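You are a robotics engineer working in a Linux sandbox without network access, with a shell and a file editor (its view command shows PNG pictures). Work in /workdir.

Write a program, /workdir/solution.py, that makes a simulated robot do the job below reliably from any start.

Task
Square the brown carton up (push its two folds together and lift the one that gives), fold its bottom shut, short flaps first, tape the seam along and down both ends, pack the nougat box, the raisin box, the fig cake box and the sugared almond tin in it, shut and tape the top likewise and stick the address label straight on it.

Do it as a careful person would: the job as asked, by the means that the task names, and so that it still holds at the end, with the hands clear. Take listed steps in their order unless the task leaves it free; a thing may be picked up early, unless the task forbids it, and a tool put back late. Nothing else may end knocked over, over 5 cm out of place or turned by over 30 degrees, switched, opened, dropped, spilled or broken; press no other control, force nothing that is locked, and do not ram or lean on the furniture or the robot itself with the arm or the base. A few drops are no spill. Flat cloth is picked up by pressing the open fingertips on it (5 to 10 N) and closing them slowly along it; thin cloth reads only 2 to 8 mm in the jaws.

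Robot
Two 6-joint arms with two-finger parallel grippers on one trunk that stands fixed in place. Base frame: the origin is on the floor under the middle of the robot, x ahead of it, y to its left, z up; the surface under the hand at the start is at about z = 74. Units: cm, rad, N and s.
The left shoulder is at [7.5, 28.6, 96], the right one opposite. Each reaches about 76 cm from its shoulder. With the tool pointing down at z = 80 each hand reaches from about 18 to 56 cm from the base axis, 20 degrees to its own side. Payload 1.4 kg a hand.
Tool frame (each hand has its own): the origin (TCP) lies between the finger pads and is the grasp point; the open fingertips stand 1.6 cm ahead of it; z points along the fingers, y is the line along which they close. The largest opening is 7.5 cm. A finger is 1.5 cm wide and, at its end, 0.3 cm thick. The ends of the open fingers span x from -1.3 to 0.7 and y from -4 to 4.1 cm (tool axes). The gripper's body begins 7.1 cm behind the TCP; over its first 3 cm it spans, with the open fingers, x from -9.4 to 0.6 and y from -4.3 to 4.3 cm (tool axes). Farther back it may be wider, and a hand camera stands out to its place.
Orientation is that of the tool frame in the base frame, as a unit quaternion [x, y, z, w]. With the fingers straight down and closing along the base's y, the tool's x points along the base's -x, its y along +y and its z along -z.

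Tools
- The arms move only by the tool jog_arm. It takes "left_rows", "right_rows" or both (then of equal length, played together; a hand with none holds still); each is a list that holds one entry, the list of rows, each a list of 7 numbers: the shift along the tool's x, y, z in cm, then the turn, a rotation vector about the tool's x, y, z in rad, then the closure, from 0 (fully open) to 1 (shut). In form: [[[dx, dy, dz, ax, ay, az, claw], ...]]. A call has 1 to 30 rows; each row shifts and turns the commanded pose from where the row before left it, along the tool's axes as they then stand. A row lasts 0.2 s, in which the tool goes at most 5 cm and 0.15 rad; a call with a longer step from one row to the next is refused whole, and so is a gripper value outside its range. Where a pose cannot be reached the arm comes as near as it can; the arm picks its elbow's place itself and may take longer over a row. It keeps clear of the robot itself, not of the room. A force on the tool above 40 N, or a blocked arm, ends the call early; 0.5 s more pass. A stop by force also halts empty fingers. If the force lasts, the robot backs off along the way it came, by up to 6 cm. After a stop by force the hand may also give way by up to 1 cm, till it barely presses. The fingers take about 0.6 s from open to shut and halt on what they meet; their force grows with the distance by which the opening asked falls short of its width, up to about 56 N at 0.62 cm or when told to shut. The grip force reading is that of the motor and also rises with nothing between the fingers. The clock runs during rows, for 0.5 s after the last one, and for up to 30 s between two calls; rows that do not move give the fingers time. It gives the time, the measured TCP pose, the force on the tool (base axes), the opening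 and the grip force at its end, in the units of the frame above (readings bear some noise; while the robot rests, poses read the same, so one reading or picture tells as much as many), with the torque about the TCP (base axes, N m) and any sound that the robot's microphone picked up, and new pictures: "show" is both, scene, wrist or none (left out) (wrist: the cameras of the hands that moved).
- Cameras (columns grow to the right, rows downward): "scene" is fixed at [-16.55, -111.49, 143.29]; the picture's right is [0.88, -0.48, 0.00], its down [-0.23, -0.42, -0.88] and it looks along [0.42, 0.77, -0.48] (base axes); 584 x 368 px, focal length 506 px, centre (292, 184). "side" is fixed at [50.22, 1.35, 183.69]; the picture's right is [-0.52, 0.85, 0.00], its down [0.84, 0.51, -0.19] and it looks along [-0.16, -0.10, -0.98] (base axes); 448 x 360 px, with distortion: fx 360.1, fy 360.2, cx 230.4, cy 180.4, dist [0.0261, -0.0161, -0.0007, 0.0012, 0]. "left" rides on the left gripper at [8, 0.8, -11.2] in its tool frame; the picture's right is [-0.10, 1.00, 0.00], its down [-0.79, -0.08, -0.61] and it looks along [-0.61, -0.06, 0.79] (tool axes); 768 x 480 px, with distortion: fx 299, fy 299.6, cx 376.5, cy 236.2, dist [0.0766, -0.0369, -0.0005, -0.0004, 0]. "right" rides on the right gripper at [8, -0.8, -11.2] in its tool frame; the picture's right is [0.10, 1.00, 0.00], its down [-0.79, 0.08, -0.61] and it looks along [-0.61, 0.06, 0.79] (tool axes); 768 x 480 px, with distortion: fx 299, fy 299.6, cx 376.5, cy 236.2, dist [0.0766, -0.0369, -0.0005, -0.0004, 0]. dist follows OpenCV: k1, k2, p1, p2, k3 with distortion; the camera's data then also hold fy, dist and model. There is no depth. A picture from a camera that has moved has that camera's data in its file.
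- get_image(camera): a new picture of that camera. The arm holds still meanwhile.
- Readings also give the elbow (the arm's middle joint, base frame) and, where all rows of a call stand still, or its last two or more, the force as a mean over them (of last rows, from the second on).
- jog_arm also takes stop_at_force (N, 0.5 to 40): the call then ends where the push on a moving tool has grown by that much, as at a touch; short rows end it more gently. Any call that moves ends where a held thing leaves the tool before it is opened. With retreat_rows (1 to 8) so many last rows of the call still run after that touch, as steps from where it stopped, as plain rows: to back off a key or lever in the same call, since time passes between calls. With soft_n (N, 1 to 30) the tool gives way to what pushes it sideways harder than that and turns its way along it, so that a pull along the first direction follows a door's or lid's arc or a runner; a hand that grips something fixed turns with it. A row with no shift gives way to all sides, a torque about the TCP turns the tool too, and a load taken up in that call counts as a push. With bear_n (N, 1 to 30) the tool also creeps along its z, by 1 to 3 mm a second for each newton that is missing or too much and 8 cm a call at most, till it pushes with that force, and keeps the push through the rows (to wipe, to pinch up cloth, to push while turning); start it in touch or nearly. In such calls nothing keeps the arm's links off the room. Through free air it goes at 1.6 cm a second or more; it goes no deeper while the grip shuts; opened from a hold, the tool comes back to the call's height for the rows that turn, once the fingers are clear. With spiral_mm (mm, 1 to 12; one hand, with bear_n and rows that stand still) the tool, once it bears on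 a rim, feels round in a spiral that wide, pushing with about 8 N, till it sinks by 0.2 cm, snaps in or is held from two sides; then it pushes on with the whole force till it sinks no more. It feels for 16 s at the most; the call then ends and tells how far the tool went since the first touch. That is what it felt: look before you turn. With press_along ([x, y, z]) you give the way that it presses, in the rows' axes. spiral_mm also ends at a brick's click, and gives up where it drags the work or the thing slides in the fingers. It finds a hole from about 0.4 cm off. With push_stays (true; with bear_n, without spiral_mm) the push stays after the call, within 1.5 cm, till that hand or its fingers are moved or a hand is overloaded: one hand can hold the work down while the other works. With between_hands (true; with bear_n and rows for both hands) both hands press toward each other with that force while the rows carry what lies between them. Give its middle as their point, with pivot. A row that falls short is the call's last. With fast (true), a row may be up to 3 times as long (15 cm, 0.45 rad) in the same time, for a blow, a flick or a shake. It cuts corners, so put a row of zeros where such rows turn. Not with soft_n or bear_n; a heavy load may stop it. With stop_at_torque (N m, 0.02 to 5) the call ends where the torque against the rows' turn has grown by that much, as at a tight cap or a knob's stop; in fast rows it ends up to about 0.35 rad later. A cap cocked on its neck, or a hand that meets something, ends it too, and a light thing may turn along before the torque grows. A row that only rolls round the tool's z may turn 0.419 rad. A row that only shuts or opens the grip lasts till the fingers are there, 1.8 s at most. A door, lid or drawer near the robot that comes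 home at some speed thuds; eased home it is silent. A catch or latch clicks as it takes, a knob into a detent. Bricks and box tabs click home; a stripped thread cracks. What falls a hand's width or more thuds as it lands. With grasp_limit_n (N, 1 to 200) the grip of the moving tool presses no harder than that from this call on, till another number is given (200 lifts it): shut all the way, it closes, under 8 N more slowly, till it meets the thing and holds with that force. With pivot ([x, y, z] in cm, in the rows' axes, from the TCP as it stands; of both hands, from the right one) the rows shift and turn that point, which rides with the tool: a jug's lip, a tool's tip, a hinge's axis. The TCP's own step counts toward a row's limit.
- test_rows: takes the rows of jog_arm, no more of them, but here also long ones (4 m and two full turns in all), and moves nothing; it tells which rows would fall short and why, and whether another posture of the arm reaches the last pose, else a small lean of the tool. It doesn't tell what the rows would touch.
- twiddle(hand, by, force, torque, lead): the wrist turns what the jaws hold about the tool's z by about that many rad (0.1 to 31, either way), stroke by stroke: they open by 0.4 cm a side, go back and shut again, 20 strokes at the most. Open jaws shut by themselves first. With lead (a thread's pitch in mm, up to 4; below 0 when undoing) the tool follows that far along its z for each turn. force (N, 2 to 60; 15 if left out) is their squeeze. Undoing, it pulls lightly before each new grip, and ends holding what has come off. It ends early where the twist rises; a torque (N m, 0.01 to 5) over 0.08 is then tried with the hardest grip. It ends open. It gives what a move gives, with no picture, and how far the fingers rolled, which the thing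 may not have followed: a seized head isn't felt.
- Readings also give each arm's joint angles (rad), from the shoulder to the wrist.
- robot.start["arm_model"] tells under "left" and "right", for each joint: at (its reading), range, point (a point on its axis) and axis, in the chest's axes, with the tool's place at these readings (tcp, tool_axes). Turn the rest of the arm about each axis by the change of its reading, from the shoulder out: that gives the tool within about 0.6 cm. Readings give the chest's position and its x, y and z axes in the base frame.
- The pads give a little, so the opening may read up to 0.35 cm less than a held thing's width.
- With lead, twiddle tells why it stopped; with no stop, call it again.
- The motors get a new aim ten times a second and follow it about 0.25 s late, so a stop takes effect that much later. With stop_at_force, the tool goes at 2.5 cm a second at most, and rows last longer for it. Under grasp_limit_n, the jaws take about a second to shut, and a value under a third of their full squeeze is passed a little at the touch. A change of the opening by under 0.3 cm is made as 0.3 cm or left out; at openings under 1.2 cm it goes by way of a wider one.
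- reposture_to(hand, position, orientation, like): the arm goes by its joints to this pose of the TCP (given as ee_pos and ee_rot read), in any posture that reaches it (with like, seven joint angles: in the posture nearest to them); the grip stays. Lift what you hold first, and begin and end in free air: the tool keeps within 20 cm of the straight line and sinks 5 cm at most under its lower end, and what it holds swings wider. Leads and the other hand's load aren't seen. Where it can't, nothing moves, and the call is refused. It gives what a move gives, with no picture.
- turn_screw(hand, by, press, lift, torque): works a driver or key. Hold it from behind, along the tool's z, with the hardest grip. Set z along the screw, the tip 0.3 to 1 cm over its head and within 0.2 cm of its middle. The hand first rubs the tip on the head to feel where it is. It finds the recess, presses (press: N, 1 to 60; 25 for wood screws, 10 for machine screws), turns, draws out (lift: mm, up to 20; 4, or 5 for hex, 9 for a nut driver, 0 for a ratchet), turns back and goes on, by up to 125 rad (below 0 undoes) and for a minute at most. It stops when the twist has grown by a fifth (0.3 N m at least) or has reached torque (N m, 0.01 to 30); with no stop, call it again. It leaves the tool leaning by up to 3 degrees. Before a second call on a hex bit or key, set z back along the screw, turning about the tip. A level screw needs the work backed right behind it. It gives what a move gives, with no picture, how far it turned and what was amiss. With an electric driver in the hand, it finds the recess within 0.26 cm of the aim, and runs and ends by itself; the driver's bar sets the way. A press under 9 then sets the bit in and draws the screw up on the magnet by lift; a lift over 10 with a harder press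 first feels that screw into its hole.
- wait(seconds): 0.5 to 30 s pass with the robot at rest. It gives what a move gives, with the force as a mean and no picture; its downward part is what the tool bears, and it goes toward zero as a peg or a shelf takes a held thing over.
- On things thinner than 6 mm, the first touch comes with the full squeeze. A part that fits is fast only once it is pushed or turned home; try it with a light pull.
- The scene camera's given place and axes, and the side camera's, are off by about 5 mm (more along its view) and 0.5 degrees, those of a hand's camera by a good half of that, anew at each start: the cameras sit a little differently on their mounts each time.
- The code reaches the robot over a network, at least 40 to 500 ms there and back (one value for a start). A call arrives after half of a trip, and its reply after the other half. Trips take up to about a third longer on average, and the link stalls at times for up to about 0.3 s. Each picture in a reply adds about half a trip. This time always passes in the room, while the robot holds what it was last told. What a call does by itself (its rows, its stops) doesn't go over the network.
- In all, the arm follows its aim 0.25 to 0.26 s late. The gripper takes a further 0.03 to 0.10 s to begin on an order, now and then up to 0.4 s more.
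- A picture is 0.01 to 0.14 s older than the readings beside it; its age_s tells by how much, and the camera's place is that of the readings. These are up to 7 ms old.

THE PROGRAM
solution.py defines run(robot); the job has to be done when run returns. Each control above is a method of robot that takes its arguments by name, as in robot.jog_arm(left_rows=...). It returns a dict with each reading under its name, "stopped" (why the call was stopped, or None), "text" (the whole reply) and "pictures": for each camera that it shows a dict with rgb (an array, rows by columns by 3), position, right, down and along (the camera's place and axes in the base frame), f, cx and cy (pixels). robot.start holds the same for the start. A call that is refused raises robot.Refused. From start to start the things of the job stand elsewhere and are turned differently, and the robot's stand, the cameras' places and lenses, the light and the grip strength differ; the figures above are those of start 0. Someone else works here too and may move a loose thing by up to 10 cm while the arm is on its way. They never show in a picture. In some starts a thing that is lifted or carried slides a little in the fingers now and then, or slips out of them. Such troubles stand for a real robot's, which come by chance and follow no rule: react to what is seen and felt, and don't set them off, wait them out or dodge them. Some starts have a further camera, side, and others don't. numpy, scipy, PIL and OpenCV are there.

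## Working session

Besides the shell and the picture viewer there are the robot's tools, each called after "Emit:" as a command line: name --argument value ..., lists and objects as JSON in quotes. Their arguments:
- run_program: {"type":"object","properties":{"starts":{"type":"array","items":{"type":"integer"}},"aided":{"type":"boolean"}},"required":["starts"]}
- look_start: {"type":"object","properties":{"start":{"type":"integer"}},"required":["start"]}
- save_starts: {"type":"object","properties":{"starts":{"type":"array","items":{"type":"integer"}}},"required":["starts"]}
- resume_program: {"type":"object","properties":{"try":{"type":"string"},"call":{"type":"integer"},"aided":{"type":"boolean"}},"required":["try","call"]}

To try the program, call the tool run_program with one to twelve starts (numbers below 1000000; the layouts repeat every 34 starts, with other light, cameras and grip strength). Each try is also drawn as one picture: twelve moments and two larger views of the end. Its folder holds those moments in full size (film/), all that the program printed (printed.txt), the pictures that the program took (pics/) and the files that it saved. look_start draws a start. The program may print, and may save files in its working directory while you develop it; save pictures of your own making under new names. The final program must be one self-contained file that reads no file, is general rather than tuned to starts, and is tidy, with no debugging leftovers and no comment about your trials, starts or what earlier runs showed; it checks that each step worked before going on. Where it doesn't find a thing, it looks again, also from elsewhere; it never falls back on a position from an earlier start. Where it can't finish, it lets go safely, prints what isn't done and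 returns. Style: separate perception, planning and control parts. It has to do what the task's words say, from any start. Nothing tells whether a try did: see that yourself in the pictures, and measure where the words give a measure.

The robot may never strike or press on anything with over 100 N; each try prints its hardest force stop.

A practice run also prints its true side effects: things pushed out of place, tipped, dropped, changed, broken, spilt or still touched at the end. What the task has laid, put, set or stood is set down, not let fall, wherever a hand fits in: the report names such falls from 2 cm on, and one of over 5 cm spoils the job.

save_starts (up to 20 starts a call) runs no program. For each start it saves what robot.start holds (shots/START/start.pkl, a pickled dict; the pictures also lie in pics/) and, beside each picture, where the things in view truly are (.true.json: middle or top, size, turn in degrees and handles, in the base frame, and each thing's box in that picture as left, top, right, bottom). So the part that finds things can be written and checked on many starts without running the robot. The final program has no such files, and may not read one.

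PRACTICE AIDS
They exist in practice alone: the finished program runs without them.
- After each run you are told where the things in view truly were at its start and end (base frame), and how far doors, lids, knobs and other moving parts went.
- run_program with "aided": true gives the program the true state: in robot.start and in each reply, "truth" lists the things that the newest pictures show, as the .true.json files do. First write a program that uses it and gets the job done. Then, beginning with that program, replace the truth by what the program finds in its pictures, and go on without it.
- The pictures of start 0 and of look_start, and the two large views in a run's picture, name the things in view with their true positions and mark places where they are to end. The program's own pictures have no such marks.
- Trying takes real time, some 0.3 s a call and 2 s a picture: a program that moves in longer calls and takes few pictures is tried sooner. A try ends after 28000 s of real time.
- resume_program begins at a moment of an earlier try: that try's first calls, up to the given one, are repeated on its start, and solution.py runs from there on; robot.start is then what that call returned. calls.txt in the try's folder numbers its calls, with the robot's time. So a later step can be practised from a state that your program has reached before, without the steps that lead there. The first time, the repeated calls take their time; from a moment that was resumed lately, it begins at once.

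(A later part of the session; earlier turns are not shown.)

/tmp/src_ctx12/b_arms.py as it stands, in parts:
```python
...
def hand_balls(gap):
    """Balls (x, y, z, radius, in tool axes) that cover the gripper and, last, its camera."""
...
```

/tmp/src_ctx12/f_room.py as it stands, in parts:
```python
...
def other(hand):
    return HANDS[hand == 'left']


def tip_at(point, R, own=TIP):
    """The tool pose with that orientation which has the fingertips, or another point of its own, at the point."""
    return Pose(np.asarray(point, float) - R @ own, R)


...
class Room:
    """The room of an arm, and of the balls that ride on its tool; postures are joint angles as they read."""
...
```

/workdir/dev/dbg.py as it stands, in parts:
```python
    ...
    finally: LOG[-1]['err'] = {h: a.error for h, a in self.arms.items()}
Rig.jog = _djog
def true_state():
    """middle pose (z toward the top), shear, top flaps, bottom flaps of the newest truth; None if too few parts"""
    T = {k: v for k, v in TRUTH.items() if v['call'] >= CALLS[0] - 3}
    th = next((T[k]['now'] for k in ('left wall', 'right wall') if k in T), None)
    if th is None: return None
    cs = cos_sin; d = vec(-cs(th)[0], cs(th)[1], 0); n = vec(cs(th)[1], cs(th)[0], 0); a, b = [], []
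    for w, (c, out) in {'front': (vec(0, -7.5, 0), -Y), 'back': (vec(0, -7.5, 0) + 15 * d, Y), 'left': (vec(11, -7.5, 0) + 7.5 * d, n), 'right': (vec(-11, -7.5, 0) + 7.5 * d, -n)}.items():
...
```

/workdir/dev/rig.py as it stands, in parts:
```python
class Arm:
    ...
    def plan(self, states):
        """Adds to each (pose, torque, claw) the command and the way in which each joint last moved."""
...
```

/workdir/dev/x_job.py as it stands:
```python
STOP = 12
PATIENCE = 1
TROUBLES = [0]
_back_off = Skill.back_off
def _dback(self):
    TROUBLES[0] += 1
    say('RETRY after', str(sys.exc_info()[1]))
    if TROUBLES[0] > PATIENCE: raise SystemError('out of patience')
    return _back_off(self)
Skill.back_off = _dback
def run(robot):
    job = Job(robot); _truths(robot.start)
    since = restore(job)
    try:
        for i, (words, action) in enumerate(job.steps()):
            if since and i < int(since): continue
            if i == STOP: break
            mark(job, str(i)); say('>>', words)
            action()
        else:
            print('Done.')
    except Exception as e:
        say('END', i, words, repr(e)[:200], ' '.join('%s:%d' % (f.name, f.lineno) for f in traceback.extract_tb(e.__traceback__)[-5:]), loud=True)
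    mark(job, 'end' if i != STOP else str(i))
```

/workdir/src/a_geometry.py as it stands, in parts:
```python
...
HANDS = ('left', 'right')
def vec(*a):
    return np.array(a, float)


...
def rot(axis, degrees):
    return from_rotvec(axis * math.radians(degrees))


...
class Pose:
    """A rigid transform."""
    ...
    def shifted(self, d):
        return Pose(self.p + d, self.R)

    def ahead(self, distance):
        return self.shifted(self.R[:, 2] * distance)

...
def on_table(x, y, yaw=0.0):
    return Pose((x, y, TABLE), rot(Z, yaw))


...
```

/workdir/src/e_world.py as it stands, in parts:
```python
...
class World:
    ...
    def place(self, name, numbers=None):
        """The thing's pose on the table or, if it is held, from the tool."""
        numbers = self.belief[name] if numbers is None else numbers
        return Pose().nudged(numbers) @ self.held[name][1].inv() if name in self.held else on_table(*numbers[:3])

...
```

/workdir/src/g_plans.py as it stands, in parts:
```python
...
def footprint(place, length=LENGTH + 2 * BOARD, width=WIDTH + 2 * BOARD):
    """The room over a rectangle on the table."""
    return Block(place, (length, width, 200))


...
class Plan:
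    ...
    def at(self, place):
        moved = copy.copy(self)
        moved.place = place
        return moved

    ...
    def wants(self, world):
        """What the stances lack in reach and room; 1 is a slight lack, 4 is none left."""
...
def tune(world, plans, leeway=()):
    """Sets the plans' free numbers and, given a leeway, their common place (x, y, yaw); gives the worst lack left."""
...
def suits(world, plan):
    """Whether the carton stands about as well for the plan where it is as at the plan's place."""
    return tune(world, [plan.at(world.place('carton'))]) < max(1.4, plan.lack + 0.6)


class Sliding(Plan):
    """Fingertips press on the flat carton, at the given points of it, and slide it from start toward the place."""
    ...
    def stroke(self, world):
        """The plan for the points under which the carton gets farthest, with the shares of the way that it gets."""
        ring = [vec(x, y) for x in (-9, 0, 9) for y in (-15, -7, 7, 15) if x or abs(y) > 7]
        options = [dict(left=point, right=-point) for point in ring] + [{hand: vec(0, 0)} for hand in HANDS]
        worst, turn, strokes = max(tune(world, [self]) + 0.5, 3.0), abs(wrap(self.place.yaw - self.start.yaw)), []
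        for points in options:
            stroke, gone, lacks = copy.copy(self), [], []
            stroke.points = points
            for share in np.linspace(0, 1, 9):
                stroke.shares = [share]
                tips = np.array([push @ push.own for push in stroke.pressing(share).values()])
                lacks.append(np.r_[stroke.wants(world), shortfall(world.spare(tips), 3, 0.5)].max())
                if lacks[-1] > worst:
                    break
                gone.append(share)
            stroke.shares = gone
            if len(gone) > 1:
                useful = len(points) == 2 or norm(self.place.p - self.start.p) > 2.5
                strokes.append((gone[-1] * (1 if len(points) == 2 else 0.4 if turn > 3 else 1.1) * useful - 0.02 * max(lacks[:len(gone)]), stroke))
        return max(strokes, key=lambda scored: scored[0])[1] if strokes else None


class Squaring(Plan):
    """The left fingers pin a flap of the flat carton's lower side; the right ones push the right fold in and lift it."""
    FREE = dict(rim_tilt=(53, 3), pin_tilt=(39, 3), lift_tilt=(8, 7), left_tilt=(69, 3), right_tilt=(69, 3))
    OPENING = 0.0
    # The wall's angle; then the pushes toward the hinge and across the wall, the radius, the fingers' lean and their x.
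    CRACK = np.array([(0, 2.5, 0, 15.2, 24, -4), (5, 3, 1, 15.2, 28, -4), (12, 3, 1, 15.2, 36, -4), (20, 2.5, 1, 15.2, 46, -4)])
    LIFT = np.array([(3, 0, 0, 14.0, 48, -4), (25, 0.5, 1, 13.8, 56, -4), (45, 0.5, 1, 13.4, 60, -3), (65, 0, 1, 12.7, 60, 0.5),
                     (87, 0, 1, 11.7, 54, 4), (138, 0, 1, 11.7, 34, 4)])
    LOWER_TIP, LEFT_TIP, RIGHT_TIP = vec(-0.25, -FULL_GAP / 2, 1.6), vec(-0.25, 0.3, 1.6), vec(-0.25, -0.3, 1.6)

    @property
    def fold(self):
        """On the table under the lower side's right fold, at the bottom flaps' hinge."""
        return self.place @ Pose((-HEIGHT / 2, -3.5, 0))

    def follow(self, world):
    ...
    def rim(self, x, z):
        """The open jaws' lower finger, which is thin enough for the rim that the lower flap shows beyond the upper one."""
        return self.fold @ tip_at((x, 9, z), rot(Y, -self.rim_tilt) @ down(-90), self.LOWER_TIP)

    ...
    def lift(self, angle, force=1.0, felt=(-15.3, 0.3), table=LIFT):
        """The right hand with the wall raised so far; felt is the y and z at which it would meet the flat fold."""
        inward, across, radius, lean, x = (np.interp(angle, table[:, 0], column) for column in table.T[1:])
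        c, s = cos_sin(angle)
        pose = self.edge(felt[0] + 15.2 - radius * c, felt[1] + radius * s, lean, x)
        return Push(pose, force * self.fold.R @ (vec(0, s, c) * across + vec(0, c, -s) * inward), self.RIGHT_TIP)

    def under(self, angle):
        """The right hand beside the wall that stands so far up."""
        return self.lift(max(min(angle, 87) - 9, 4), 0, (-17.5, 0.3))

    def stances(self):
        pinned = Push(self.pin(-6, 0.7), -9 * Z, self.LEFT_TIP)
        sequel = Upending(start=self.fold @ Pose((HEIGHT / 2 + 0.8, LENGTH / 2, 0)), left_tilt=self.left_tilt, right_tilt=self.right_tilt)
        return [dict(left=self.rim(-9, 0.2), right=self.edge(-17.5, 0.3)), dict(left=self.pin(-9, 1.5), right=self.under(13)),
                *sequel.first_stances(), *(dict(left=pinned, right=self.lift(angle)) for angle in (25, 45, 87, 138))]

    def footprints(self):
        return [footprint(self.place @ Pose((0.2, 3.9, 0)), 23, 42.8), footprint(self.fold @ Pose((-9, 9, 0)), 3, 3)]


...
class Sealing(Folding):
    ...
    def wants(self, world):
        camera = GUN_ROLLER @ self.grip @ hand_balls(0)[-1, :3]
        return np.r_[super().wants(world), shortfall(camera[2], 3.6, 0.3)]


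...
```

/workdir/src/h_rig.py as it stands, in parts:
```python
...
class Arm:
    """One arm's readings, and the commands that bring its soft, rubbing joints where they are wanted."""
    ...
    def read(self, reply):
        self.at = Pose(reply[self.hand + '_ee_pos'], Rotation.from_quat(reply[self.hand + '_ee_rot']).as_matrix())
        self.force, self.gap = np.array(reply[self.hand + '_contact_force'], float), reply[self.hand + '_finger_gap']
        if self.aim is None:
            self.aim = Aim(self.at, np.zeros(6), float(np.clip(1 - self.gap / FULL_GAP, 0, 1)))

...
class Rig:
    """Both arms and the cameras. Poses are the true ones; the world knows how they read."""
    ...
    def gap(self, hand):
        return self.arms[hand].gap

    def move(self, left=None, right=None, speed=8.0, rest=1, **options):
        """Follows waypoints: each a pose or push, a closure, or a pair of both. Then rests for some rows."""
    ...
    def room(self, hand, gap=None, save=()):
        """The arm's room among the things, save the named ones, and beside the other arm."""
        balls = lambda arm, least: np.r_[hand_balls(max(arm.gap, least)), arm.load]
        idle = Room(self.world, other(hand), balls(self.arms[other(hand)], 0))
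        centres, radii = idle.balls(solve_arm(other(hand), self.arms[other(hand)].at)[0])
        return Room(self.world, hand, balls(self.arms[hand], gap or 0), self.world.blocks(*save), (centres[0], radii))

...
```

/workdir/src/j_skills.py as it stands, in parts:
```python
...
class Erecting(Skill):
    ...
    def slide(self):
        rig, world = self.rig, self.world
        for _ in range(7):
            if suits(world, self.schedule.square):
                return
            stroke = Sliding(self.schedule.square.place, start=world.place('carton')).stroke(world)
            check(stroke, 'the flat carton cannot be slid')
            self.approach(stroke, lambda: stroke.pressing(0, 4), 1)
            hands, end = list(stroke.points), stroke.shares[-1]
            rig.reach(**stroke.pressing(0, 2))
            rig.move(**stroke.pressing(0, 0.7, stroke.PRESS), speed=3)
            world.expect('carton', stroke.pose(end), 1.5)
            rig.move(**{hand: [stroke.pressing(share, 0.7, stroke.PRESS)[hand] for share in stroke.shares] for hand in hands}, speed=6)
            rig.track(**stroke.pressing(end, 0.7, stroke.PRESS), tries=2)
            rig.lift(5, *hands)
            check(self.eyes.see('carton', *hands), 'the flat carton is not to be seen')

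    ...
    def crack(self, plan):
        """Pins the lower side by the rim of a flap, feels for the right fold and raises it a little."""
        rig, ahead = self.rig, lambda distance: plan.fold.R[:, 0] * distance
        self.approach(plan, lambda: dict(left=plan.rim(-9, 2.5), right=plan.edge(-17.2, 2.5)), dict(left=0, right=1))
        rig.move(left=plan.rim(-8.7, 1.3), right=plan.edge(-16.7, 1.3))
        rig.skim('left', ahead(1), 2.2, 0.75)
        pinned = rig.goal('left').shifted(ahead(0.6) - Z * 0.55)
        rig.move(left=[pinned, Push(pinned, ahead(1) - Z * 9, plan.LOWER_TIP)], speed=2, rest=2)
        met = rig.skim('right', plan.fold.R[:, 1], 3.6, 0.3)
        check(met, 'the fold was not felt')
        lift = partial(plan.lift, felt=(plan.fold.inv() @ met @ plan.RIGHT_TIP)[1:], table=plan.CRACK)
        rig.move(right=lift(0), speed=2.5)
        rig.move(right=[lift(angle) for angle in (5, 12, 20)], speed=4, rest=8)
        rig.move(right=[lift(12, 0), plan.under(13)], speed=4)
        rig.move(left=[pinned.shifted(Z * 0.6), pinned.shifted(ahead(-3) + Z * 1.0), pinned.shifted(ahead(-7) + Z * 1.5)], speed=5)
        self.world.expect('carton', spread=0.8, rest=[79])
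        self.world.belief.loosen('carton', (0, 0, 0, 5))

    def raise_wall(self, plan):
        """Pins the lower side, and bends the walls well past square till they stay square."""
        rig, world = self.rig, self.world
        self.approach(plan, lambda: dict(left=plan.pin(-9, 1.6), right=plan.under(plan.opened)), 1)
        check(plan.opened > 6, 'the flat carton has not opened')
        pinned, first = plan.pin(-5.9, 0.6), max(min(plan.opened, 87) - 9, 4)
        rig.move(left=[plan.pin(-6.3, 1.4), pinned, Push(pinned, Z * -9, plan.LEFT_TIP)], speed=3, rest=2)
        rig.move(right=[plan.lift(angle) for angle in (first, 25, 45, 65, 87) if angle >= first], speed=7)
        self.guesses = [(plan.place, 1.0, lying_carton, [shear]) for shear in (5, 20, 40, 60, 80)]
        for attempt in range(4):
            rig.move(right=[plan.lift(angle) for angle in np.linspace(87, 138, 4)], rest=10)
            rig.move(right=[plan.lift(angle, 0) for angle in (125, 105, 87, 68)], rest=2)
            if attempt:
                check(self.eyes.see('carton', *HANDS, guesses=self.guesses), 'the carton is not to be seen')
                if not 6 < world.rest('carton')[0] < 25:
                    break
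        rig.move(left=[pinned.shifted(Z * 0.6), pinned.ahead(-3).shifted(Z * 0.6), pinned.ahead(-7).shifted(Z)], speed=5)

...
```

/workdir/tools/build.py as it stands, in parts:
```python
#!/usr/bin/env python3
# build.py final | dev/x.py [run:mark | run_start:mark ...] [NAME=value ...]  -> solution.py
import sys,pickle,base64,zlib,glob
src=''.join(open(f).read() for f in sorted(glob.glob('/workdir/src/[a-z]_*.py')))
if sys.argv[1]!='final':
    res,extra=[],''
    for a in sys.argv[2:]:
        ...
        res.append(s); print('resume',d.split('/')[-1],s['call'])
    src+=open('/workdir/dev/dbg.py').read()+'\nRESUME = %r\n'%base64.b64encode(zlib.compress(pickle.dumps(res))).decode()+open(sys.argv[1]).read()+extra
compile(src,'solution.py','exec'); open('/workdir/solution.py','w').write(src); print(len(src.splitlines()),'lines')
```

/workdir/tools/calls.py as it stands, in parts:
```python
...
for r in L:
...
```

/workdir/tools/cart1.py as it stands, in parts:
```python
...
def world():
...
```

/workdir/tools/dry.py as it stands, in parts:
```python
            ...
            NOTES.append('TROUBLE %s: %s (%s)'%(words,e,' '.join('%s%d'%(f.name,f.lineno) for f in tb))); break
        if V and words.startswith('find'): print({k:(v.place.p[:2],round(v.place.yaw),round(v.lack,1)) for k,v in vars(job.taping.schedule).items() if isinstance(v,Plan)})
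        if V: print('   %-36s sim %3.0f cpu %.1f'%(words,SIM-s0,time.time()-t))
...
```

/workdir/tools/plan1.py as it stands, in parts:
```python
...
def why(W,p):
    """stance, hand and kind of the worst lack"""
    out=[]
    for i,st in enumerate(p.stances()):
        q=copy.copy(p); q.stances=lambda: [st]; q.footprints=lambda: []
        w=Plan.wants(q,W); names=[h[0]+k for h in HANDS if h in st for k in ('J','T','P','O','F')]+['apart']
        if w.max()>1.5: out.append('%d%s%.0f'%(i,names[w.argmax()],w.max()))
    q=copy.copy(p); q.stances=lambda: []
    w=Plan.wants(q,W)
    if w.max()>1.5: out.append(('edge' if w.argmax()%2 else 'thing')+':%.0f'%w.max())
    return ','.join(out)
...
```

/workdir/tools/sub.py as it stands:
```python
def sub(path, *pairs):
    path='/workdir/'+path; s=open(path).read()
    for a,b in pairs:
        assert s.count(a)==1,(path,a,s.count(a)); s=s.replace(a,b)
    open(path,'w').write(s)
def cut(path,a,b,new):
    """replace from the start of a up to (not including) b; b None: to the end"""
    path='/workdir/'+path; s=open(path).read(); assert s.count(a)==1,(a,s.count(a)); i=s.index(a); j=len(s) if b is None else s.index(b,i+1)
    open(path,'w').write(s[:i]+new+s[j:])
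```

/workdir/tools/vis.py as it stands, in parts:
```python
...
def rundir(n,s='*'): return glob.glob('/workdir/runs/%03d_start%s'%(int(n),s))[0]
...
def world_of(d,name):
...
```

```bash
cd /workdir && python3 - <<'E'
exec(open('/workdir/tools/sub.py').read())
sub('src/h_rig.py',('''        """The arm's room among the things, save the named ones, and beside the other arm."""
        balls = lambda arm, least: np.r_[hand_balls(max(arm.gap, least)), arm.load]
        idle = Room(self.world, other(hand), balls(self.arms[other(hand)], 0))
''','''        """The arm's room, with its jaws that far open, among the things, save the named ones, and beside the other arm."""
        balls = lambda arm, opening=None: np.r_[hand_balls(arm.gap if opening is None or arm.weight else opening), arm.load]
        idle = Room(self.world, other(hand), balls(self.arms[other(hand)]))
'''),("balls(self.arms[hand], gap or 0)","balls(self.arms[hand], gap)"))
sub('tools/dry.py',("(v.place.p[:2],round(v.place.yaw),round(v.lack,1))","'%.0f %.0f %.0f !%.1f'%(*v.place.p[:2],v.place.yaw,v.lack)"))
E
python3 tools/dry.py "[8]"  && python3 tools/build.py dev/x_job.py 98:2 STOP=4 PATIENCE=0
```

```text
8 sim 1068 calls 421 pics 178 cpu 38 fig(30,46) slidelr1.0 bring bring | slide115 apart:0.9; approach70<crack apart:1.2; crack143 l trunk:-1.9; lay_seam428 apart:1.5
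resume 098_start42 42
2667 lines
```

Emit:
resume_program --try "runs/098_start42" --call 42 --aided true

```text
start 42: the program crashed; ended at 93 s after 0 calls; force stops 0; side effects: none; picture: runs/099_start42/film.png
truly, at the start (base frame, cm): brown carton middle [44.7, -4.5, 74.2], turned -90.0 degrees; nougat box middle [39.6, 37.1, 75.2], turned -98.0 degrees; brown carton inside top [40.5, -4.5, 81.8], turned -90.0 degrees; raisin box middle [32.9, 23.4, 75.8], turned 22.0 degrees; fig cake box middle [29.1, 12.1, 75.5], turned 95.0 degrees; sugared almond tin middle [50.3, 34.2, 76.9], turned -42.0 degrees; address label middle [55.2, 23.0, 81.5], turned -90.0 degrees; brown carton front bottom flap middle [36.1, -4.5, 74.2], turned to 0.0 degrees (shut 90.0, open 0.0); brown carton left bottom flap middle [36.5, -1.0, 74.8], turned to 0.0 degrees (shut 90.0, open 0.0); brown carton back bottom flap middle [36.1, -19.5, 75.1], turned to 0.0 degrees (shut 90.0, open 0.0); brown carton left wall middle [44.7, -1.0, 74.8], turned to 2.0 degrees (shut 90.0, open 0.0); brown carton right bottom flap middle [36.5, -23.0, 74.4], turned to -0.0 degrees (shut 90.0, open 0.0); brown carton back wall middle [44.7, -19.5, 75.1], turned to 178.0 degrees (shut 90.0, open 0.0); brown carton right wall middle [44.7, -23.0, 74.4], turned to 2.0 degrees (shut 90.0, open 0.0); label feeder middle [57.8, 23.0, 77.7], turned -90.0 degrees; brown carton left top flap middle [52.9, -1.0, 74.8], turned to 0.0 degrees (shut 90.0, open 0.0)
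truly, at the end (base frame, cm): brown carton middle [44.7, -4.5, 74.2], turned -90.0 degrees; nougat box middle [39.6, 37.1, 75.2], turned -98.0 degrees; brown carton inside top [40.5, -4.5, 81.8], turned -90.0 degrees; raisin box middle [32.9, 23.4, 75.8], turned 22.0 degrees; fig cake box middle [28.9, 38.2, 75.5], turned -90.0 degrees; sugared almond tin middle [50.3, 34.2, 76.9], turned -42.0 degrees; address label middle [55.2, 23.0, 81.5], turned -90.0 degrees; brown carton right bottom flap middle [36.5, -23.0, 74.4], turned to -0.0 degrees (shut 90.0, open 0.0); label feeder middle [57.8, 23.0, 77.7], turned -90.0 degrees; red tape gun middle [46.1, -43.6, 76.9], turned 10.0 degrees; brown carton back bottom flap middle [36.1, -19.5, 75.1], turned to 0.0 degrees (shut 90.0, open 0.0); brown carton right wall middle [44.7, -23.0, 74.4], turned to 2.0 degrees (shut 90.0, open 0.0); brown carton back wall middle [44.7, -19.5, 75.1], turned to 178.0 degrees (shut 90.0, open 0.0); brown carton left bottom flap middle [36.5, -1.0, 74.8], turned to 0.0 degrees (shut 90.0, open 0.0); brown carton right top flap middle [52.9, -23.0, 74.4], turned to -0.0 degrees (shut 90.0, open 0.0); brown carton back top flap middle [53.3, -19.5, 75.1], turned to 0.0 degrees (shut 90.0, open 0.0)
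truly, parts that move: brown carton front bottom flap turns from 90 (shut) to 0 (open) degrees: 0 at the start, 0 to 0 on the way, 0 at the end; brown carton left bottom flap turns from 90 (shut) to 0 (open) degrees: 0 at the start, 0 to 0 on the way, 0 at the end; brown carton back bottom flap turns from 90 (shut) to 0 (open) degrees: 0 at the start, 0 to 0 on the way, 0 at the end; brown carton left wall turns from 90 (shut) to 0 (open) degrees: 2 at the start, 2 to 2 on the way, 2 at the end; brown carton right bottom flap turns from 90 (shut) to 0 (open) degrees: -0 at the start, -0 to -0 on the way, -0 at the end; brown carton back wall turns from 90 (shut) to 0 (open) degrees: 178 at the start, 178 to 178 on the way, 178 at the end; brown carton right wall turns from 90 (shut) to 0 (open) degrees: 2 at the start, 2 to 2 on the way, 2 at the end; brown carton left top flap turns from 90 (shut) to 0 (open) degrees: 0 at the start, 0 to 0 on the way, 0 at the end
Traceback (most recent call last):
  File "solution.py", line 2653, in run
    job = Job(robot); _truths(robot.start)
  File "solution.py", line 2468, in __init__
    self.rig = Rig(robot, self.world)
               ~~~^^^^^^^^^^^^^^^^^^^
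  File "solution.py", line 1712, in __init__
    self.mounts = {hand: View(hand, pictures[hand]).pose.inv() @ self.arms[hand].at for hand in HANDS}
                                    ~~~~~~~~^^^^^^
KeyError: 'left'
```

```bash
cd /workdir && python3 - <<'E'
exec(open('/workdir/tools/sub.py').read())
sub('src/j_skills.py',("pinned.shifted(ahead(-3) + Z * 1.0), pinned.shifted(ahead(-7) + Z * 1.5)], speed=5)","pinned.shifted(ahead(-2.8) + Z), pinned.shifted(ahead(-2.8) + Z * 5)], speed=6)"))
sub('dev/dbg.py',("Rig.jog = _djog\n","""Rig.jog = _djog
_init = Rig.__init__
def _dinit(self, robot, world):
    if robot.start['time'] < 0.5: return _init(self, robot, world)
    self.robot, self.world, self.heard, self.arms = robot, world, '', {hand: Arm(hand) for hand in HANDS}
Rig.__init__ = _dinit
"""))
E
python3 tools/build.py dev/x_job.py 98:2 STOP=4 PATIENCE=0
```

```text
resume 098_start42 42
2672 lines
```

Emit:
resume_program --try "runs/098_start42" --call 42 --aided true

```text
start 42: the program ran to its end; ended at 206 s after 74 calls; force stops 0; side effects: pc carton left top is still touched; pc carton back bottom is still touched; picture: runs/100_start42/film.png
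truly, at the start (base frame, cm): brown carton middle [44.7, -4.5, 74.2], turned -90.0 degrees; nougat box middle [39.6, 37.1, 75.2], turned -98.0 degrees; brown carton inside top [40.5, -4.5, 81.8], turned -90.0 degrees; raisin box middle [32.9, 23.4, 75.8], turned 22.0 degrees; fig cake box middle [29.1, 12.1, 75.5], turned 95.0 degrees; sugared almond tin middle [50.3, 34.2, 76.9], turned -42.0 degrees; address label middle [55.2, 23.0, 81.5], turned -90.0 degrees; brown carton front bottom flap middle [36.1, -4.5, 74.2], turned to 0.0 degrees (shut 90.0, open 0.0); brown carton left bottom flap middle [36.5, -1.0, 74.8], turned to 0.0 degrees (shut 90.0, open 0.0); brown carton back bottom flap middle [36.1, -19.5, 75.1], turned to 0.0 degrees (shut 90.0, open 0.0); brown carton left wall middle [44.7, -1.0, 74.8], turned to 2.0 degrees (shut 90.0, open 0.0); brown carton right bottom flap middle [36.5, -23.0, 74.4], turned to -0.0 degrees (shut 90.0, open 0.0); brown carton back wall middle [44.7, -19.5, 75.1], turned to 178.0 degrees (shut 90.0, open 0.0); brown carton right wall middle [44.7, -23.0, 74.4], turned to 2.0 degrees (shut 90.0, open 0.0); label feeder middle [57.8, 23.0, 77.7], turned -90.0 degrees; brown carton left top flap middle [52.9, -1.0, 74.8], turned to 0.0 degrees (shut 90.0, open 0.0)
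truly, at the end (base frame, cm): brown carton middle [48.9, -3.8, 74.2], turned -86.0 degrees; nougat box middle [39.6, 37.1, 75.2], turned -98.0 degrees; raisin box middle [32.9, 23.4, 75.8], turned 22.0 degrees; fig cake box middle [28.9, 38.2, 75.5], turned -90.0 degrees; sugared almond tin middle [50.3, 34.2, 76.9], turned -42.0 degrees; address label middle [55.2, 23.0, 81.5], turned -90.0 degrees; brown carton left top flap middle [56.9, 0.2, 74.8], turned to 0.4 degrees (shut 90.0, open 0.0); brown carton right bottom flap middle [41.8, -22.8, 74.4], turned to -0.1 degrees (shut 90.0, open 0.0); brown carton front top flap middle [57.5, -3.3, 74.2], turned to -0.0 degrees (shut 90.0, open 0.0); brown carton back bottom flap middle [41.2, -19.3, 75.1], turned to 0.5 degrees (shut 90.0, open 0.0); brown carton left wall middle [48.6, -0.3, 74.8], turned to 2.0 degrees (shut 90.0, open 0.0); brown carton right wall middle [50.0, -22.3, 74.4], turned to 2.0 degrees (shut 90.0, open 0.0); brown carton back wall middle [49.8, -18.8, 75.1], turned to 178.0 degrees (shut 90.0, open 0.0); brown carton left bottom flap middle [40.4, -0.8, 74.8], turned to 0.4 degrees (shut 90.0, open 0.0); brown carton right top flap middle [58.2, -21.8, 74.4], turned to -0.0 degrees (shut 90.0, open 0.0); red tape gun middle [46.1, -43.6, 76.9], turned 10.0 degrees
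truly, parts that move: brown carton front bottom flap turns from 90 (shut) to 0 (open) degrees: 0 at the start, 0 to 0 on the way, 0 at the end; brown carton left bottom flap turns from 90 (shut) to 0 (open) degrees: 0 at the start, 0 to 0.4 on the way, 0.4 at the end; brown carton back bottom flap turns from 90 (shut) to 0 (open) degrees: 0 at the start, 0 to 0.5 on the way, 0.5 at the end; brown carton left wall turns from 90 (shut) to 0 (open) degrees: 2 at the start, 2 to 2 on the way, 2 at the end; brown carton right bottom flap turns from 90 (shut) to 0 (open) degrees: -0 at the start, -0.1 to -0 on the way, -0.1 at the end; brown carton back wall turns from 90 (shut) to 0 (open) degrees: 178 at the start, 178 to 178 on the way, 178 at the end; brown carton right wall turns from 90 (shut) to 0 (open) degrees: 2 at the start, 2 to 2 on the way, 2 at the end; brown carton left top flap turns from 90 (shut) to 0 (open) degrees: 0 at the start, 0 to 0.4 on the way, 0.4 at the end
#94 !! right row 3 (row 3: the arm would meet the other arm; short by 0.8 cm and 0.017 rad) slide:2081 square:2092 insist:1992
#95 !! right row 1 (row 1: the arm would meet the other arm; short by 2.2 cm and 0.035 rad) slide:2083 square:2092 insist:1992
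#96 !! right row 1 (row 1: the arm would meet the other arm; short by 2.0 cm and 0.035 rad) slide:2084 square:2092 insist:1992
#97 !! right row 1 (row 1: the arm would meet the other arm; short by 2.0 cm and 0.035 rad) slide:2084 square:2092 insist:1992
#116 !! left row 2 (row 2: the arm would meet the other arm; short by 1.7 cm and 0.017 rad) slide:2083 square:2092 insist:1992
#116 TROUBLE a hand fell short of its goal slide:2083 square:2092 insist:1992 TRUE [49.3 -11.3 74.6] z-axis 3/-1 sh 88 T[0 nan -0 -0] B[0 0 -0 nan]
#116 END 2 square the carton up SystemError('out of patience') run:2665 insist:1996 _dback:2654
```

```bash
cd /workdir && cut -c1-230 $(ls -d runs/1*| tail -1)/trace.txt
```

```text
#42 == mark 2 sim 0 real 1
#42 >> square the carton up
#47 see carton lss [44.6 -12.2 -0.2] -> [44.6 -12.2 -0.2] 106 0.82 TRUE [44.7 -12 74.7] z-axis -0/0 sh 88 T[0 0 nan 0] B[0 0 -0 0] 0s
#61 see carton lss [48.6 -10.3 -0.2] -> [49.1 -11.3 2.2] 106 0.82 TRUE [49.2 -11.1 74.7] z-axis 2/0 sh 88 T[0 0 nan 0] B[0 0 -0 0] 0s
#67 see carton lrss [49.1 -11.3 2.2] -> [49.1 -11.4 2.1] 105 0.80 TRUE [49.2 -11.1 74.6] z-axis 2/-0 sh 88 T[nan 0 -0 0] B[0 0 nan 0] 0s
#81 see carton lrss [48.6 -10.3 -1.9] -> [49.1 -11 0.5] 121 0.81 TRUE [49.2 -10.8 74.6] z-axis 1/-0 sh 88 T[nan 0 -0 0] B[0 0 nan -0] 0s
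#88 see carton lrss [49.1 -11 0.5] -> [49.1 -11 0.4] 93 0.81 TRUE [49.2 -10.8 74.6] z-axis 1/-0 sh 88 T[0 nan -0 0] B[0 0 0 -0] 0s
#94 !! right row 3 (row 3: the arm would meet the other arm; short by 0.8 cm and 0.017 rad) slide:2081 square:2092 insist:1992
#95 !! right row 1 (row 1: the arm would meet the other arm; short by 2.2 cm and 0.035 rad) slide:2083 square:2092 insist:1992
#96 !! right row 1 (row 1: the arm would meet the other arm; short by 2.0 cm and 0.035 rad) slide:2084 square:2092 insist:1992
#97 !! right row 1 (row 1: the arm would meet the other arm; short by 2.0 cm and 0.035 rad) slide:2084 square:2092 insist:1992
#102 see carton lrss [48.6 -10.3 -1.9] -> [49 -11.6 2.9] 92 0.80 TRUE [49.1 -11.3 74.6] z-axis 3/-0 sh 88 T[0 nan nan -0] B[0 0 -0 0] 0s
#108 see carton lrss [49 -11.6 2.9] -> [49 -11.6 3 ] 90 0.82 TRUE [49.1 -11.3 74.6] z-axis 3/-0 sh 88 T[0 nan nan -0] B[0 0 -0 0] 0s
#116 !! left row 2 (row 2: the arm would meet the other arm; short by 1.7 cm and 0.017 rad) slide:2083 square:2092 insist:1992
#116 TROUBLE a hand fell short of its goal slide:2083 square:2092 insist:1992 TRUE [49.3 -11.3 74.6] z-axis 3/-1 sh 88 T[0 nan -0 -0] B[0 0 -0 nan]
#116 RETRY after None
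#116 END 2 square the carton up SystemError('out of patience') run:2665 insist:1996 _dback:2654
#116 == mark end sim 206 real 117
```

```bash
cd /workdir && cat > /tmp/t.py <<'E'
exec(open('/workdir/tools/plan1.py').read().split("if __name__")[0])
W=world_of(rundir(100),'end')
for pl in ((49.1,-11.3,2.2),(48.6,-10.3,-1.9),(48.2,-10.2,-9),(51,-9,0)):
    p=Squaring(on_table(*pl)); print(pl,round(tune(W,[p]),1),why(W,p),{k:round(getattr(p,k)) for k in p.FREE})
ring = [vec(x, y) for x in (-9, 0, 9) for y in (-15, -7, 7, 15) if x or abs(y) > 7]
for pt in ring:
    s=Sliding(on_table(48.6,-10.3,-1.9),start=on_table(49.1,-11.3,2.2)); s.points=dict(left=pt,right=-pt); s.shares=[0,1]
    print(pt,s.wants(W).max().round(1),why(W,s))
E
python3 /tmp/t.py; python3 tools/calls.py 100 90 97 | cut -c1-200
```

```text
(49.1, -11.3, 2.2) 3.4 1rO3 {'rim_tilt': 53, 'pin_tilt': 39, 'lift_tilt': 22, 'left_tilt': 69, 'right_tilt': 67}
(48.6, -10.3, -1.9) 1.1  {'rim_tilt': 53, 'pin_tilt': 39, 'lift_tilt': 24, 'left_tilt': 69, 'right_tilt': 69}
(48.2, -10.2, -9) 1.1  {'rim_tilt': 53, 'pin_tilt': 39, 'lift_tilt': 8, 'left_tilt': 69, 'right_tilt': 70}
(51, -9, 0) 3.5 1rO3,thing:3 {'rim_tilt': 53, 'pin_tilt': 39, 'lift_tilt': 21, 'left_tilt': 69, 'right_tilt': 69}
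90 approach:2045 slide:2078 l tip[40.2 -25.9  3.6] e[-0.1 -0  0.1] F[0 0 0] g0.1 r tip[57.8 4  3.6] e[0 -0.1 0.2] F[-2 -1 1] g0.0 
91 approach:2045 slide:2078 l tip[40.1 -25.9  3.6] e[-0  0  0.1] F[0 0 0] g0.1 r tip[57.8 4  3.6] e[-0 -0.1 0.2] F[0 -1 0] g0.0 
92 slide:2080 square:2092 l tip[40 -25.6  1.8] e[0.1 -0.3 -0 ] F[-1 0 2] g0.1 r tip[57.7 4  1.9] e[0.1 -0 -0.2] F[0 -1 1] g0.0 
93 slide:2080 square:2092 l tip[40.1 -26  1.7] e[-0  0.1 0.1] F[0 2 1] g0.1 r tip[57.7 4  1.8] e[0.1 -0  0 ] F[-2 -1 1] g0.0 
94 slide:2081 square:2092 l tip[39.9 -25.9  1.1] e[0.1 0 -0.6] F[-2 4 5] g0.1 r tip[57.6 4.1 1.3] e[0 0 0.] F[-1 -1 2] g0.0 
95 slide:2083 square:2092 l tip[39.9 -25.9  1.1] e[-0.9 1.1 -0.6] F[-2 2 3] g0.1 r tip[57.6 4.1 1.3] e[0 0 0.] F[-2 -2 2] g0.0 
96 slide:2084 square:2092 l tip[39.9 -25.9  1.1] e[-0.9 1.1 -0.6] F[-2 3 2] g0.1 r tip[57.6 4.2 1.3] e[0 0 0.] F[-1 -1 1] g0.0 
97 slide:2084 square:2092 l tip[39.8 -26  1.1] e[-0.8 1.1 -0.7] F[2 -3 2] g0.1 r tip[57.6 4.1 1.4] e[0 0 0.] F[-1 -1 2] g0.0 Traceback (most recent call last):
  File "/tmp/t.py", line 8, in <module>
    print(pt,s.wants(W).max().round(1),why(W,s))
                                       ~~~^^^^^
  File "<string>", line 12, in why
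    return umr_maximum(a, axis, None, out, keepdims, initial, where)
ValueError: zero-size array to reduction operation maximum which has no identity
```

```bash
cd /workdir && python3 - <<'E'
exec(open('/workdir/tools/sub.py').read())
sub('src/g_plans.py',("""    LIFT = np.array([(3, 0, 0, 14.0, 48, -4), (25, 0.5, 1, 13.8, 56, -4), (45, 0.5, 1, 13.4, 60, -3), (65, 0, 1, 12.7, 60, 0.5),
                     (87,""","""    LIFT = np.array([(5, 0, 0, 14.6, 32, -4), (13, 1.5, 1, 14.1, 42, -4), (25, 1, 1, 13.8, 54, -4), (45, 0.5, 1, 13.4, 60, -3),
                     (65, 0, 1, 12.7, 60, 0.5), (87,"""),("max(min(angle, 87) - 9, 4), 0, (-17.5, 0.3))","max(min(angle, 87) - 9, 5), 0, (-17.2, 0.3))"),
 ("for angle in (25, 45, 87, 138))]","for angle in (13, 25, 45, 87, 138))]"))
sub('src/j_skills.py',("max(min(plan.opened, 87) - 9, 4)","max(min(plan.opened, 87) - 9, 5)"),("(first, 25, 45, 65, 87)","(first, 13, 25, 45, 65, 87)"))
sub('tools/plan1.py',("    if w.max()>1.5: out.append(('edge'","    if w.size and w.max()>1.5: out.append(('edge'"))
E
python3 /tmp/t.py
```

```text
(49.1, -11.3, 2.2) 1.1  {'rim_tilt': 53, 'pin_tilt': 39, 'lift_tilt': 17, 'left_tilt': 69, 'right_tilt': 67}
(48.6, -10.3, -1.9) 0.2  {'rim_tilt': 53, 'pin_tilt': 39, 'lift_tilt': 9, 'left_tilt': 69, 'right_tilt': 69}
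(48.2, -10.2, -9) 1.1  {'rim_tilt': 53, 'pin_tilt': 39, 'lift_tilt': 8, 'left_tilt': 69, 'right_tilt': 70}
(51, -9, 0) 2.6 thing:3 {'rim_tilt': 53, 'pin_tilt': 39, 'lift_tilt': 9, 'left_tilt': 69, 'right_tilt': 69}
[ -9. -15.] 0.0 
[-9. -7.] 4.1 0apart4,1apart4
[-9.  7.] 0.0 
[-9. 15.] 0.0 
[  0. -15.] 10.5 0apart10,1apart10
[ 0. 15.] 0.0 
[  9. -15.] 18.5 0apart19,1apart16
[ 9. -7.] 16.6 0apart17,1apart17
[9. 7.] 0.0 
[ 9. 15.] 1.5 
```

```bash
cd /workdir && python3 - <<'E'
exec(open('/workdir/tools/sub.py').read())
sub('src/g_plans.py',("""        options = [dict(left=point, right=-point) for point in ring] + [{hand: vec(0, 0)} for hand in HANDS]
""","""        leftward = lambda point: (self.start.R[:2, :2] @ point)[1]
        options = [dict(left=point, right=-point) for point in sorted(ring, key=leftward, reverse=True) if leftward(point) > 0]
        options += [{hand: vec(0, 0)} for hand in HANDS]
"""))
sub('src/j_skills.py',("""            if suits(world, self.schedule.square):
""","""            if suits(world, self.schedule.square):
"""))
sub('src/g_plans.py',("""    return tune(world, [plan.at(world.place('carton'))]) < max(1.4, plan.lack + 0.6)
""","""    place = world.place('carton')
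    return (place.gap(plan.place) < vec(0.8, 0.05)).all() or tune(world, [plan.at(place)]) < max(1.5, plan.lack + 0.6)
"""))
E
python3 tools/build.py dev/x_job.py 98:2 STOP=4 PATIENCE=0
```

```text
resume 098_start42 42
2675 lines
```

Emit:
resume_program --try "runs/098_start42" --call 42 --aided true

```text
start 42: the program ran to its end; ended at 211 s after 77 calls; force stops 0; side effects: none; picture: runs/101_start42/film.png
truly, at the start (base frame, cm): brown carton middle [44.7, -4.5, 74.2], turned -90.0 degrees; nougat box middle [39.6, 37.1, 75.2], turned -98.0 degrees; brown carton inside top [40.5, -4.5, 81.8], turned -90.0 degrees; raisin box middle [32.9, 23.4, 75.8], turned 22.0 degrees; fig cake box middle [29.1, 12.1, 75.5], turned 95.0 degrees; sugared almond tin middle [50.3, 34.2, 76.9], turned -42.0 degrees; address label middle [55.2, 23.0, 81.5], turned -90.0 degrees; brown carton front bottom flap middle [36.1, -4.5, 74.2], turned to 0.0 degrees (shut 90.0, open 0.0); brown carton left bottom flap middle [36.5, -1.0, 74.8], turned to 0.0 degrees (shut 90.0, open 0.0); brown carton back bottom flap middle [36.1, -19.5, 75.1], turned to 0.0 degrees (shut 90.0, open 0.0); brown carton left wall middle [44.7, -1.0, 74.8], turned to 2.0 degrees (shut 90.0, open 0.0); brown carton right bottom flap middle [36.5, -23.0, 74.4], turned to -0.0 degrees (shut 90.0, open 0.0); brown carton back wall middle [44.7, -19.5, 75.1], turned to 178.0 degrees (shut 90.0, open 0.0); brown carton right wall middle [44.7, -23.0, 74.4], turned to 2.0 degrees (shut 90.0, open 0.0); label feeder middle [57.8, 23.0, 77.7], turned -90.0 degrees; brown carton left top flap middle [52.9, -1.0, 74.8], turned to 0.0 degrees (shut 90.0, open 0.0)
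truly, at the end (base frame, cm): brown carton middle [50.6, -3.7, 74.2], turned -96.0 degrees; nougat box middle [39.6, 37.1, 75.2], turned -98.0 degrees; brown carton inside top [46.4, -3.2, 81.9], turned -96.0 degrees; raisin box middle [32.9, 23.4, 75.8], turned 22.0 degrees; fig cake box middle [28.9, 38.2, 75.5], turned -90.0 degrees; sugared almond tin middle [50.3, 34.2, 76.9], turned -42.0 degrees; address label middle [55.2, 23.0, 81.5], turned -90.0 degrees; brown carton front bottom flap middle [42.1, -2.7, 74.2], turned to -0.0 degrees (shut 90.0, open 0.0); brown carton left bottom flap middle [42.8, 0.8, 75.1], turned to 0.1 degrees (shut 90.0, open 0.0); brown carton right bottom flap middle [40.4, -21.1, 74.7], turned to 0.5 degrees (shut 90.0, open 0.0); brown carton back bottom flap middle [40.4, -17.6, 75.6], turned to -0.1 degrees (shut 90.0, open 0.0); brown carton right wall middle [48.6, -22.1, 74.7], turned to 3.9 degrees (shut 90.0, open 0.0); red tape gun middle [46.1, -43.6, 76.9], turned 10.0 degrees; brown carton left wall middle [51.0, -0.2, 75.1], turned to 3.9 degrees (shut 90.0, open 0.0); brown carton back wall middle [49.0, -18.5, 75.6], turned to 176.1 degrees (shut 90.0, open 0.0); brown carton right top flap middle [56.8, -23.0, 74.7], turned to -0.0 degrees (shut 90.0, open 0.0)
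truly, parts that move: brown carton front bottom flap turns from 90 (shut) to 0 (open) degrees: 0 at the start, -0.1 to 0 on the way, -0 at the end; brown carton left bottom flap turns from 90 (shut) to 0 (open) degrees: 0 at the start, 0 to 0.1 on the way, 0.1 at the end; brown carton back bottom flap turns from 90 (shut) to 0 (open) degrees: 0 at the start, -0.1 to 0 on the way, -0.1 at the end; brown carton left wall turns from 90 (shut) to 0 (open) degrees: 2 at the start, 2 to 21.7 on the way, 3.9 at the end; brown carton right bottom flap turns from 90 (shut) to 0 (open) degrees: -0 at the start, -0.1 to 1.3 on the way, 0.5 at the end; brown carton back wall turns from 90 (shut) to 0 (open) degrees: 178 at the start, 158.3 to 178 on the way, 176.1 at the end; brown carton right wall turns from 90 (shut) to 0 (open) degrees: 2 at the start, 2 to 21.7 on the way, 3.9 at the end; brown carton left top flap turns from 90 (shut) to 0 (open) degrees: 0 at the start, 0 to 0 on the way, 0 at the end
#119 TROUBLE the flat carton has not opened raise_wall:2124 square:2099 insist:1995 TRUE [49.8 -11.1 74.9] z-axis -6/-0 sh 86 T[nan nan -0 nan] B[0 -0 0 -0]
#119 END 2 square the carton up SystemError('out of patience') run:2668 insist:1999 _dback:2657
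```

```bash
cd /workdir && cut -c1-230 $(ls -d runs/1*| tail -1)/trace.txt
```

```text
#42 == mark 2 sim 0 real 1
#42 >> square the carton up
#47 see carton lss [44.6 -12.2 -0.2] -> [44.6 -12.2 -0.2] 106 0.82 TRUE [44.7 -12 74.7] z-axis -0/0 sh 88 T[0 0 nan 0] B[0 0 -0 0] 0s
#61 see carton lss [48.6 -10.3 -0.2] -> [49 -11.1 -4.4] 103 0.80 TRUE [49 -10.9 74.7] z-axis -4/0 sh 88 T[0 0 nan 0] B[0 0 -0 0] 0s
#67 see carton lrss [49 -11.1 -4.4] -> [48.9 -11.1 -4.4] 129 0.86 TRUE [49 -10.9 74.6] z-axis -4/-0 sh 88 T[0 nan -0 nan] B[0 0 -0 0] 0s
#116 see carton lrss [48.9 -11.1 -4.4 79 ] -> [49.6 -11.3 -6.1 86.6] 128 0.83 TRUE [49.8 -11.1 74.9] z-axis -6/-0 sh 86 T[nan nan -0 nan] B[0 -0 0 -0] 0s
#119 TROUBLE the flat carton has not opened raise_wall:2124 square:2099 insist:1995 TRUE [49.8 -11.1 74.9] z-axis -6/-0 sh 86 T[nan nan -0 nan] B[0 -0 0 -0]
#119 RETRY after None
#119 END 2 square the carton up SystemError('out of patience') run:2668 insist:1999 _dback:2657
#119 == mark end sim 211 real 135
```

```bash
cd /workdir && python3 tools/calls.py 101 70 110 | cut -c1-130 | awk 'NR<22 || NR>31' | sed 's/square:[0-9]*//'; python3 - <<'E'
exec(open('/workdir/tools/sub.py').read())
sub('src/g_plans.py',("(12, 3, 1, 15.2, 36, -4), (20, 2.5, 1, 15.2, 46, -4)])","(12, 3, 1, 15.2, 36, -4),\n                      (25, 2.5, 1, 15.2, 52, -4), (32, 2, 1, 14.9, 55, -3.6)])"),
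 ("tip_at((x, 9, z), rot(Y, -self.rim_tilt)","tip_at((x, 14.5, z), rot(Y, -self.rim_tilt)"),("rim_tilt=(53, 3), pin_tilt=(39, 3)","rim_tilt=(55, 3), pin_tilt=(42, 3)"),
 ("footprint(self.fold @ Pose((-9, 9, 0)), 3, 3)","footprint(self.fold @ Pose((-9, 12, 0)), 3, 8)"))
sub('src/j_skills.py',("2.2, 0.75)","2.2, 0.62)"),("ahead(0.6) - Z * 0.55)","ahead(0.6) - Z * 0.4)"),("ahead(1) - Z * 9, plan","ahead(1) - Z * 11, plan"),
 ("for angle in (5, 12, 20)], speed=4, rest=8)","for angle in (5, 12, 25, 32)], speed=4, rest=12)"),("rig.move(right=[lift(12, 0), plan.under(13)], speed=4)","rig.move(right=[lift(12, 0), plan.under(13)], speed=6)"),
 ("spread=0.8, rest=[79])","spread=0.8, rest=[77])"))
E
python3 tools/build.py dev/x_job.py 98:2 STOP=4 PATIENCE=0
```

```text
70 approach:2048 crack:2105 r tip[38.4 -30.7  2.5] e[0.2 -0.1 0.1] F[0 0 0] g0.0 
71 crack:2106  l tip[37.9 -4.3 4.1] e[0.1 -0.4 0.2] F[-2 2 1] g7.5 r tip[38.7 -30.3  1.5] e[-0.1 0 -0.1] F[0 0 2] g0.0 
72 crack:2107  l tip[38.3 -5.2 4.6] e[-0.2 0.5 -0.3] F[0 1 0] g7.5 
73 crack:2107  l tip[38.2 -5  4.4] e[-0.1 0.3 -0.1] F[0 -1 0] g7.5 
74 crack:2107  l tip[38.1 -4.6 4.1] e[0 -0.1 -0 ] F[0 0 -1] g7.5 
75 crack:2107  l tip[38.1 -4.6 3.9] e[-0 -0.1 -0.1] F[0 0 1] g7.5 
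76 crack:2107  l tip[38 -4.5 3.5] e[0 -0.2 0.1] F[0 0 0] g7.5 
77 crack:2107  l tip[38 -4.4 3.1] e[0.1 -0.3 0.2] F[1 1 1] g7.5 
78 crack:2107  l tip[38 -4.5 3 ] e[0.1 -0.2 0.1] F[-1 3 3] g7.5 
79 crack:2107  l tip[38.1 -4.6 3 ] e[-0 -0.1 -0.2] F[-2 2 3] g7.5 
80 crack:2107  l tip[38.1 -4.7 3 ] e[-0 -0.1 -0.4] F[-3 2 5] g7.5 
81 crack:2107  l tip[38.1 -5  3.6] e[-0  0.3 0.2] F[0 -1 0] g7.5 
82 crack:2107  l tip[38.4 -5.1 3.6] e[-0  0.4 0.1] F[-1 1 1] g7.5 
83 crack:2107  l tip[38.7 -5  3.7] e[-0  0.3 0.1] F[-1 1 0] g7.5 
84 crack:2107  l tip[39 -5.1 3.8] e[-0  0.3 -0.1] F[-2 1 0] g7.5 
85 crack:2107  l tip[39.3 -5  3.8] e[-0  0.1 -0 ] F[0 1 1] g7.5 
86 crack:2107  l tip[39.5 -5  3.7] e[0 0.2 0.1] F[0 2 1] g7.5 
87 crack:2107  l tip[39.8 -4.9 3.7] e[0.1 0.1 0.1] F[-1 1 1] g7.5 
88 crack:2107  l tip[40.1 -5  3.7] e[0.1 0.1 0.1] F[0 0 0] g7.5 
89 crack:2109  l tip[40.5 -5.2 3 ] e[0.2 0.3 0.2] F[-3 2 8] g7.4 
90 crack:2110  r tip[38.5 -30.2  1.3] e[0.1 -0.1 -0.1] F[0 0 0] g0.0 
101 crack:2110  r tip[39.1 -29.3  0.3] e[-0.5 0.3 0 ] F[0 0 0] g0.0 
102 crack:2110  r tip[39.2 -29  0.3] e[-0.5 0.2 0 ] F[0 0 0] g0.0 
103 crack:2110  r tip[39.1 -28.7  0.3] e[-0.4 0.2 0.1] F[2 0 -1] g0.0 
104 crack:2110  r tip[39.1 -28.4  0.3] e[-0.4 0.2 0 ] F[1 0 -1] g0.0 
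105 crack:2110  r tip[39.2 -28.4  0.3] e[-0.4 0.5 0.1] F[1 -1 0] g0.0 
106 crack:2110  r tip[39.2 -28.3  0.3] e[-0.4 0.8 0.1] F[2 -2 0] g0.0 
107 crack:2113  r tip[39.1 -28.4  0.4] e[-0.4 0.1 -0 ] F[0 -1 0] g0.0 
108 crack:2114  r tip[38.9 -27.5  5.5] e[-0.2 -0  0.1] F[-1 0 0] g0.0 
109 crack:2115  r tip[39.1 -30.4  1.9] e[-0.5 0.2 -0.2] F[-2 0 -1] g0.0 
110 crack:2116  l tip[38 -5  8.3] e[-0.1 0.3 -0.1] F[0 -1 -1] g7.5 
resume 098_start42 42
2676 lines
```

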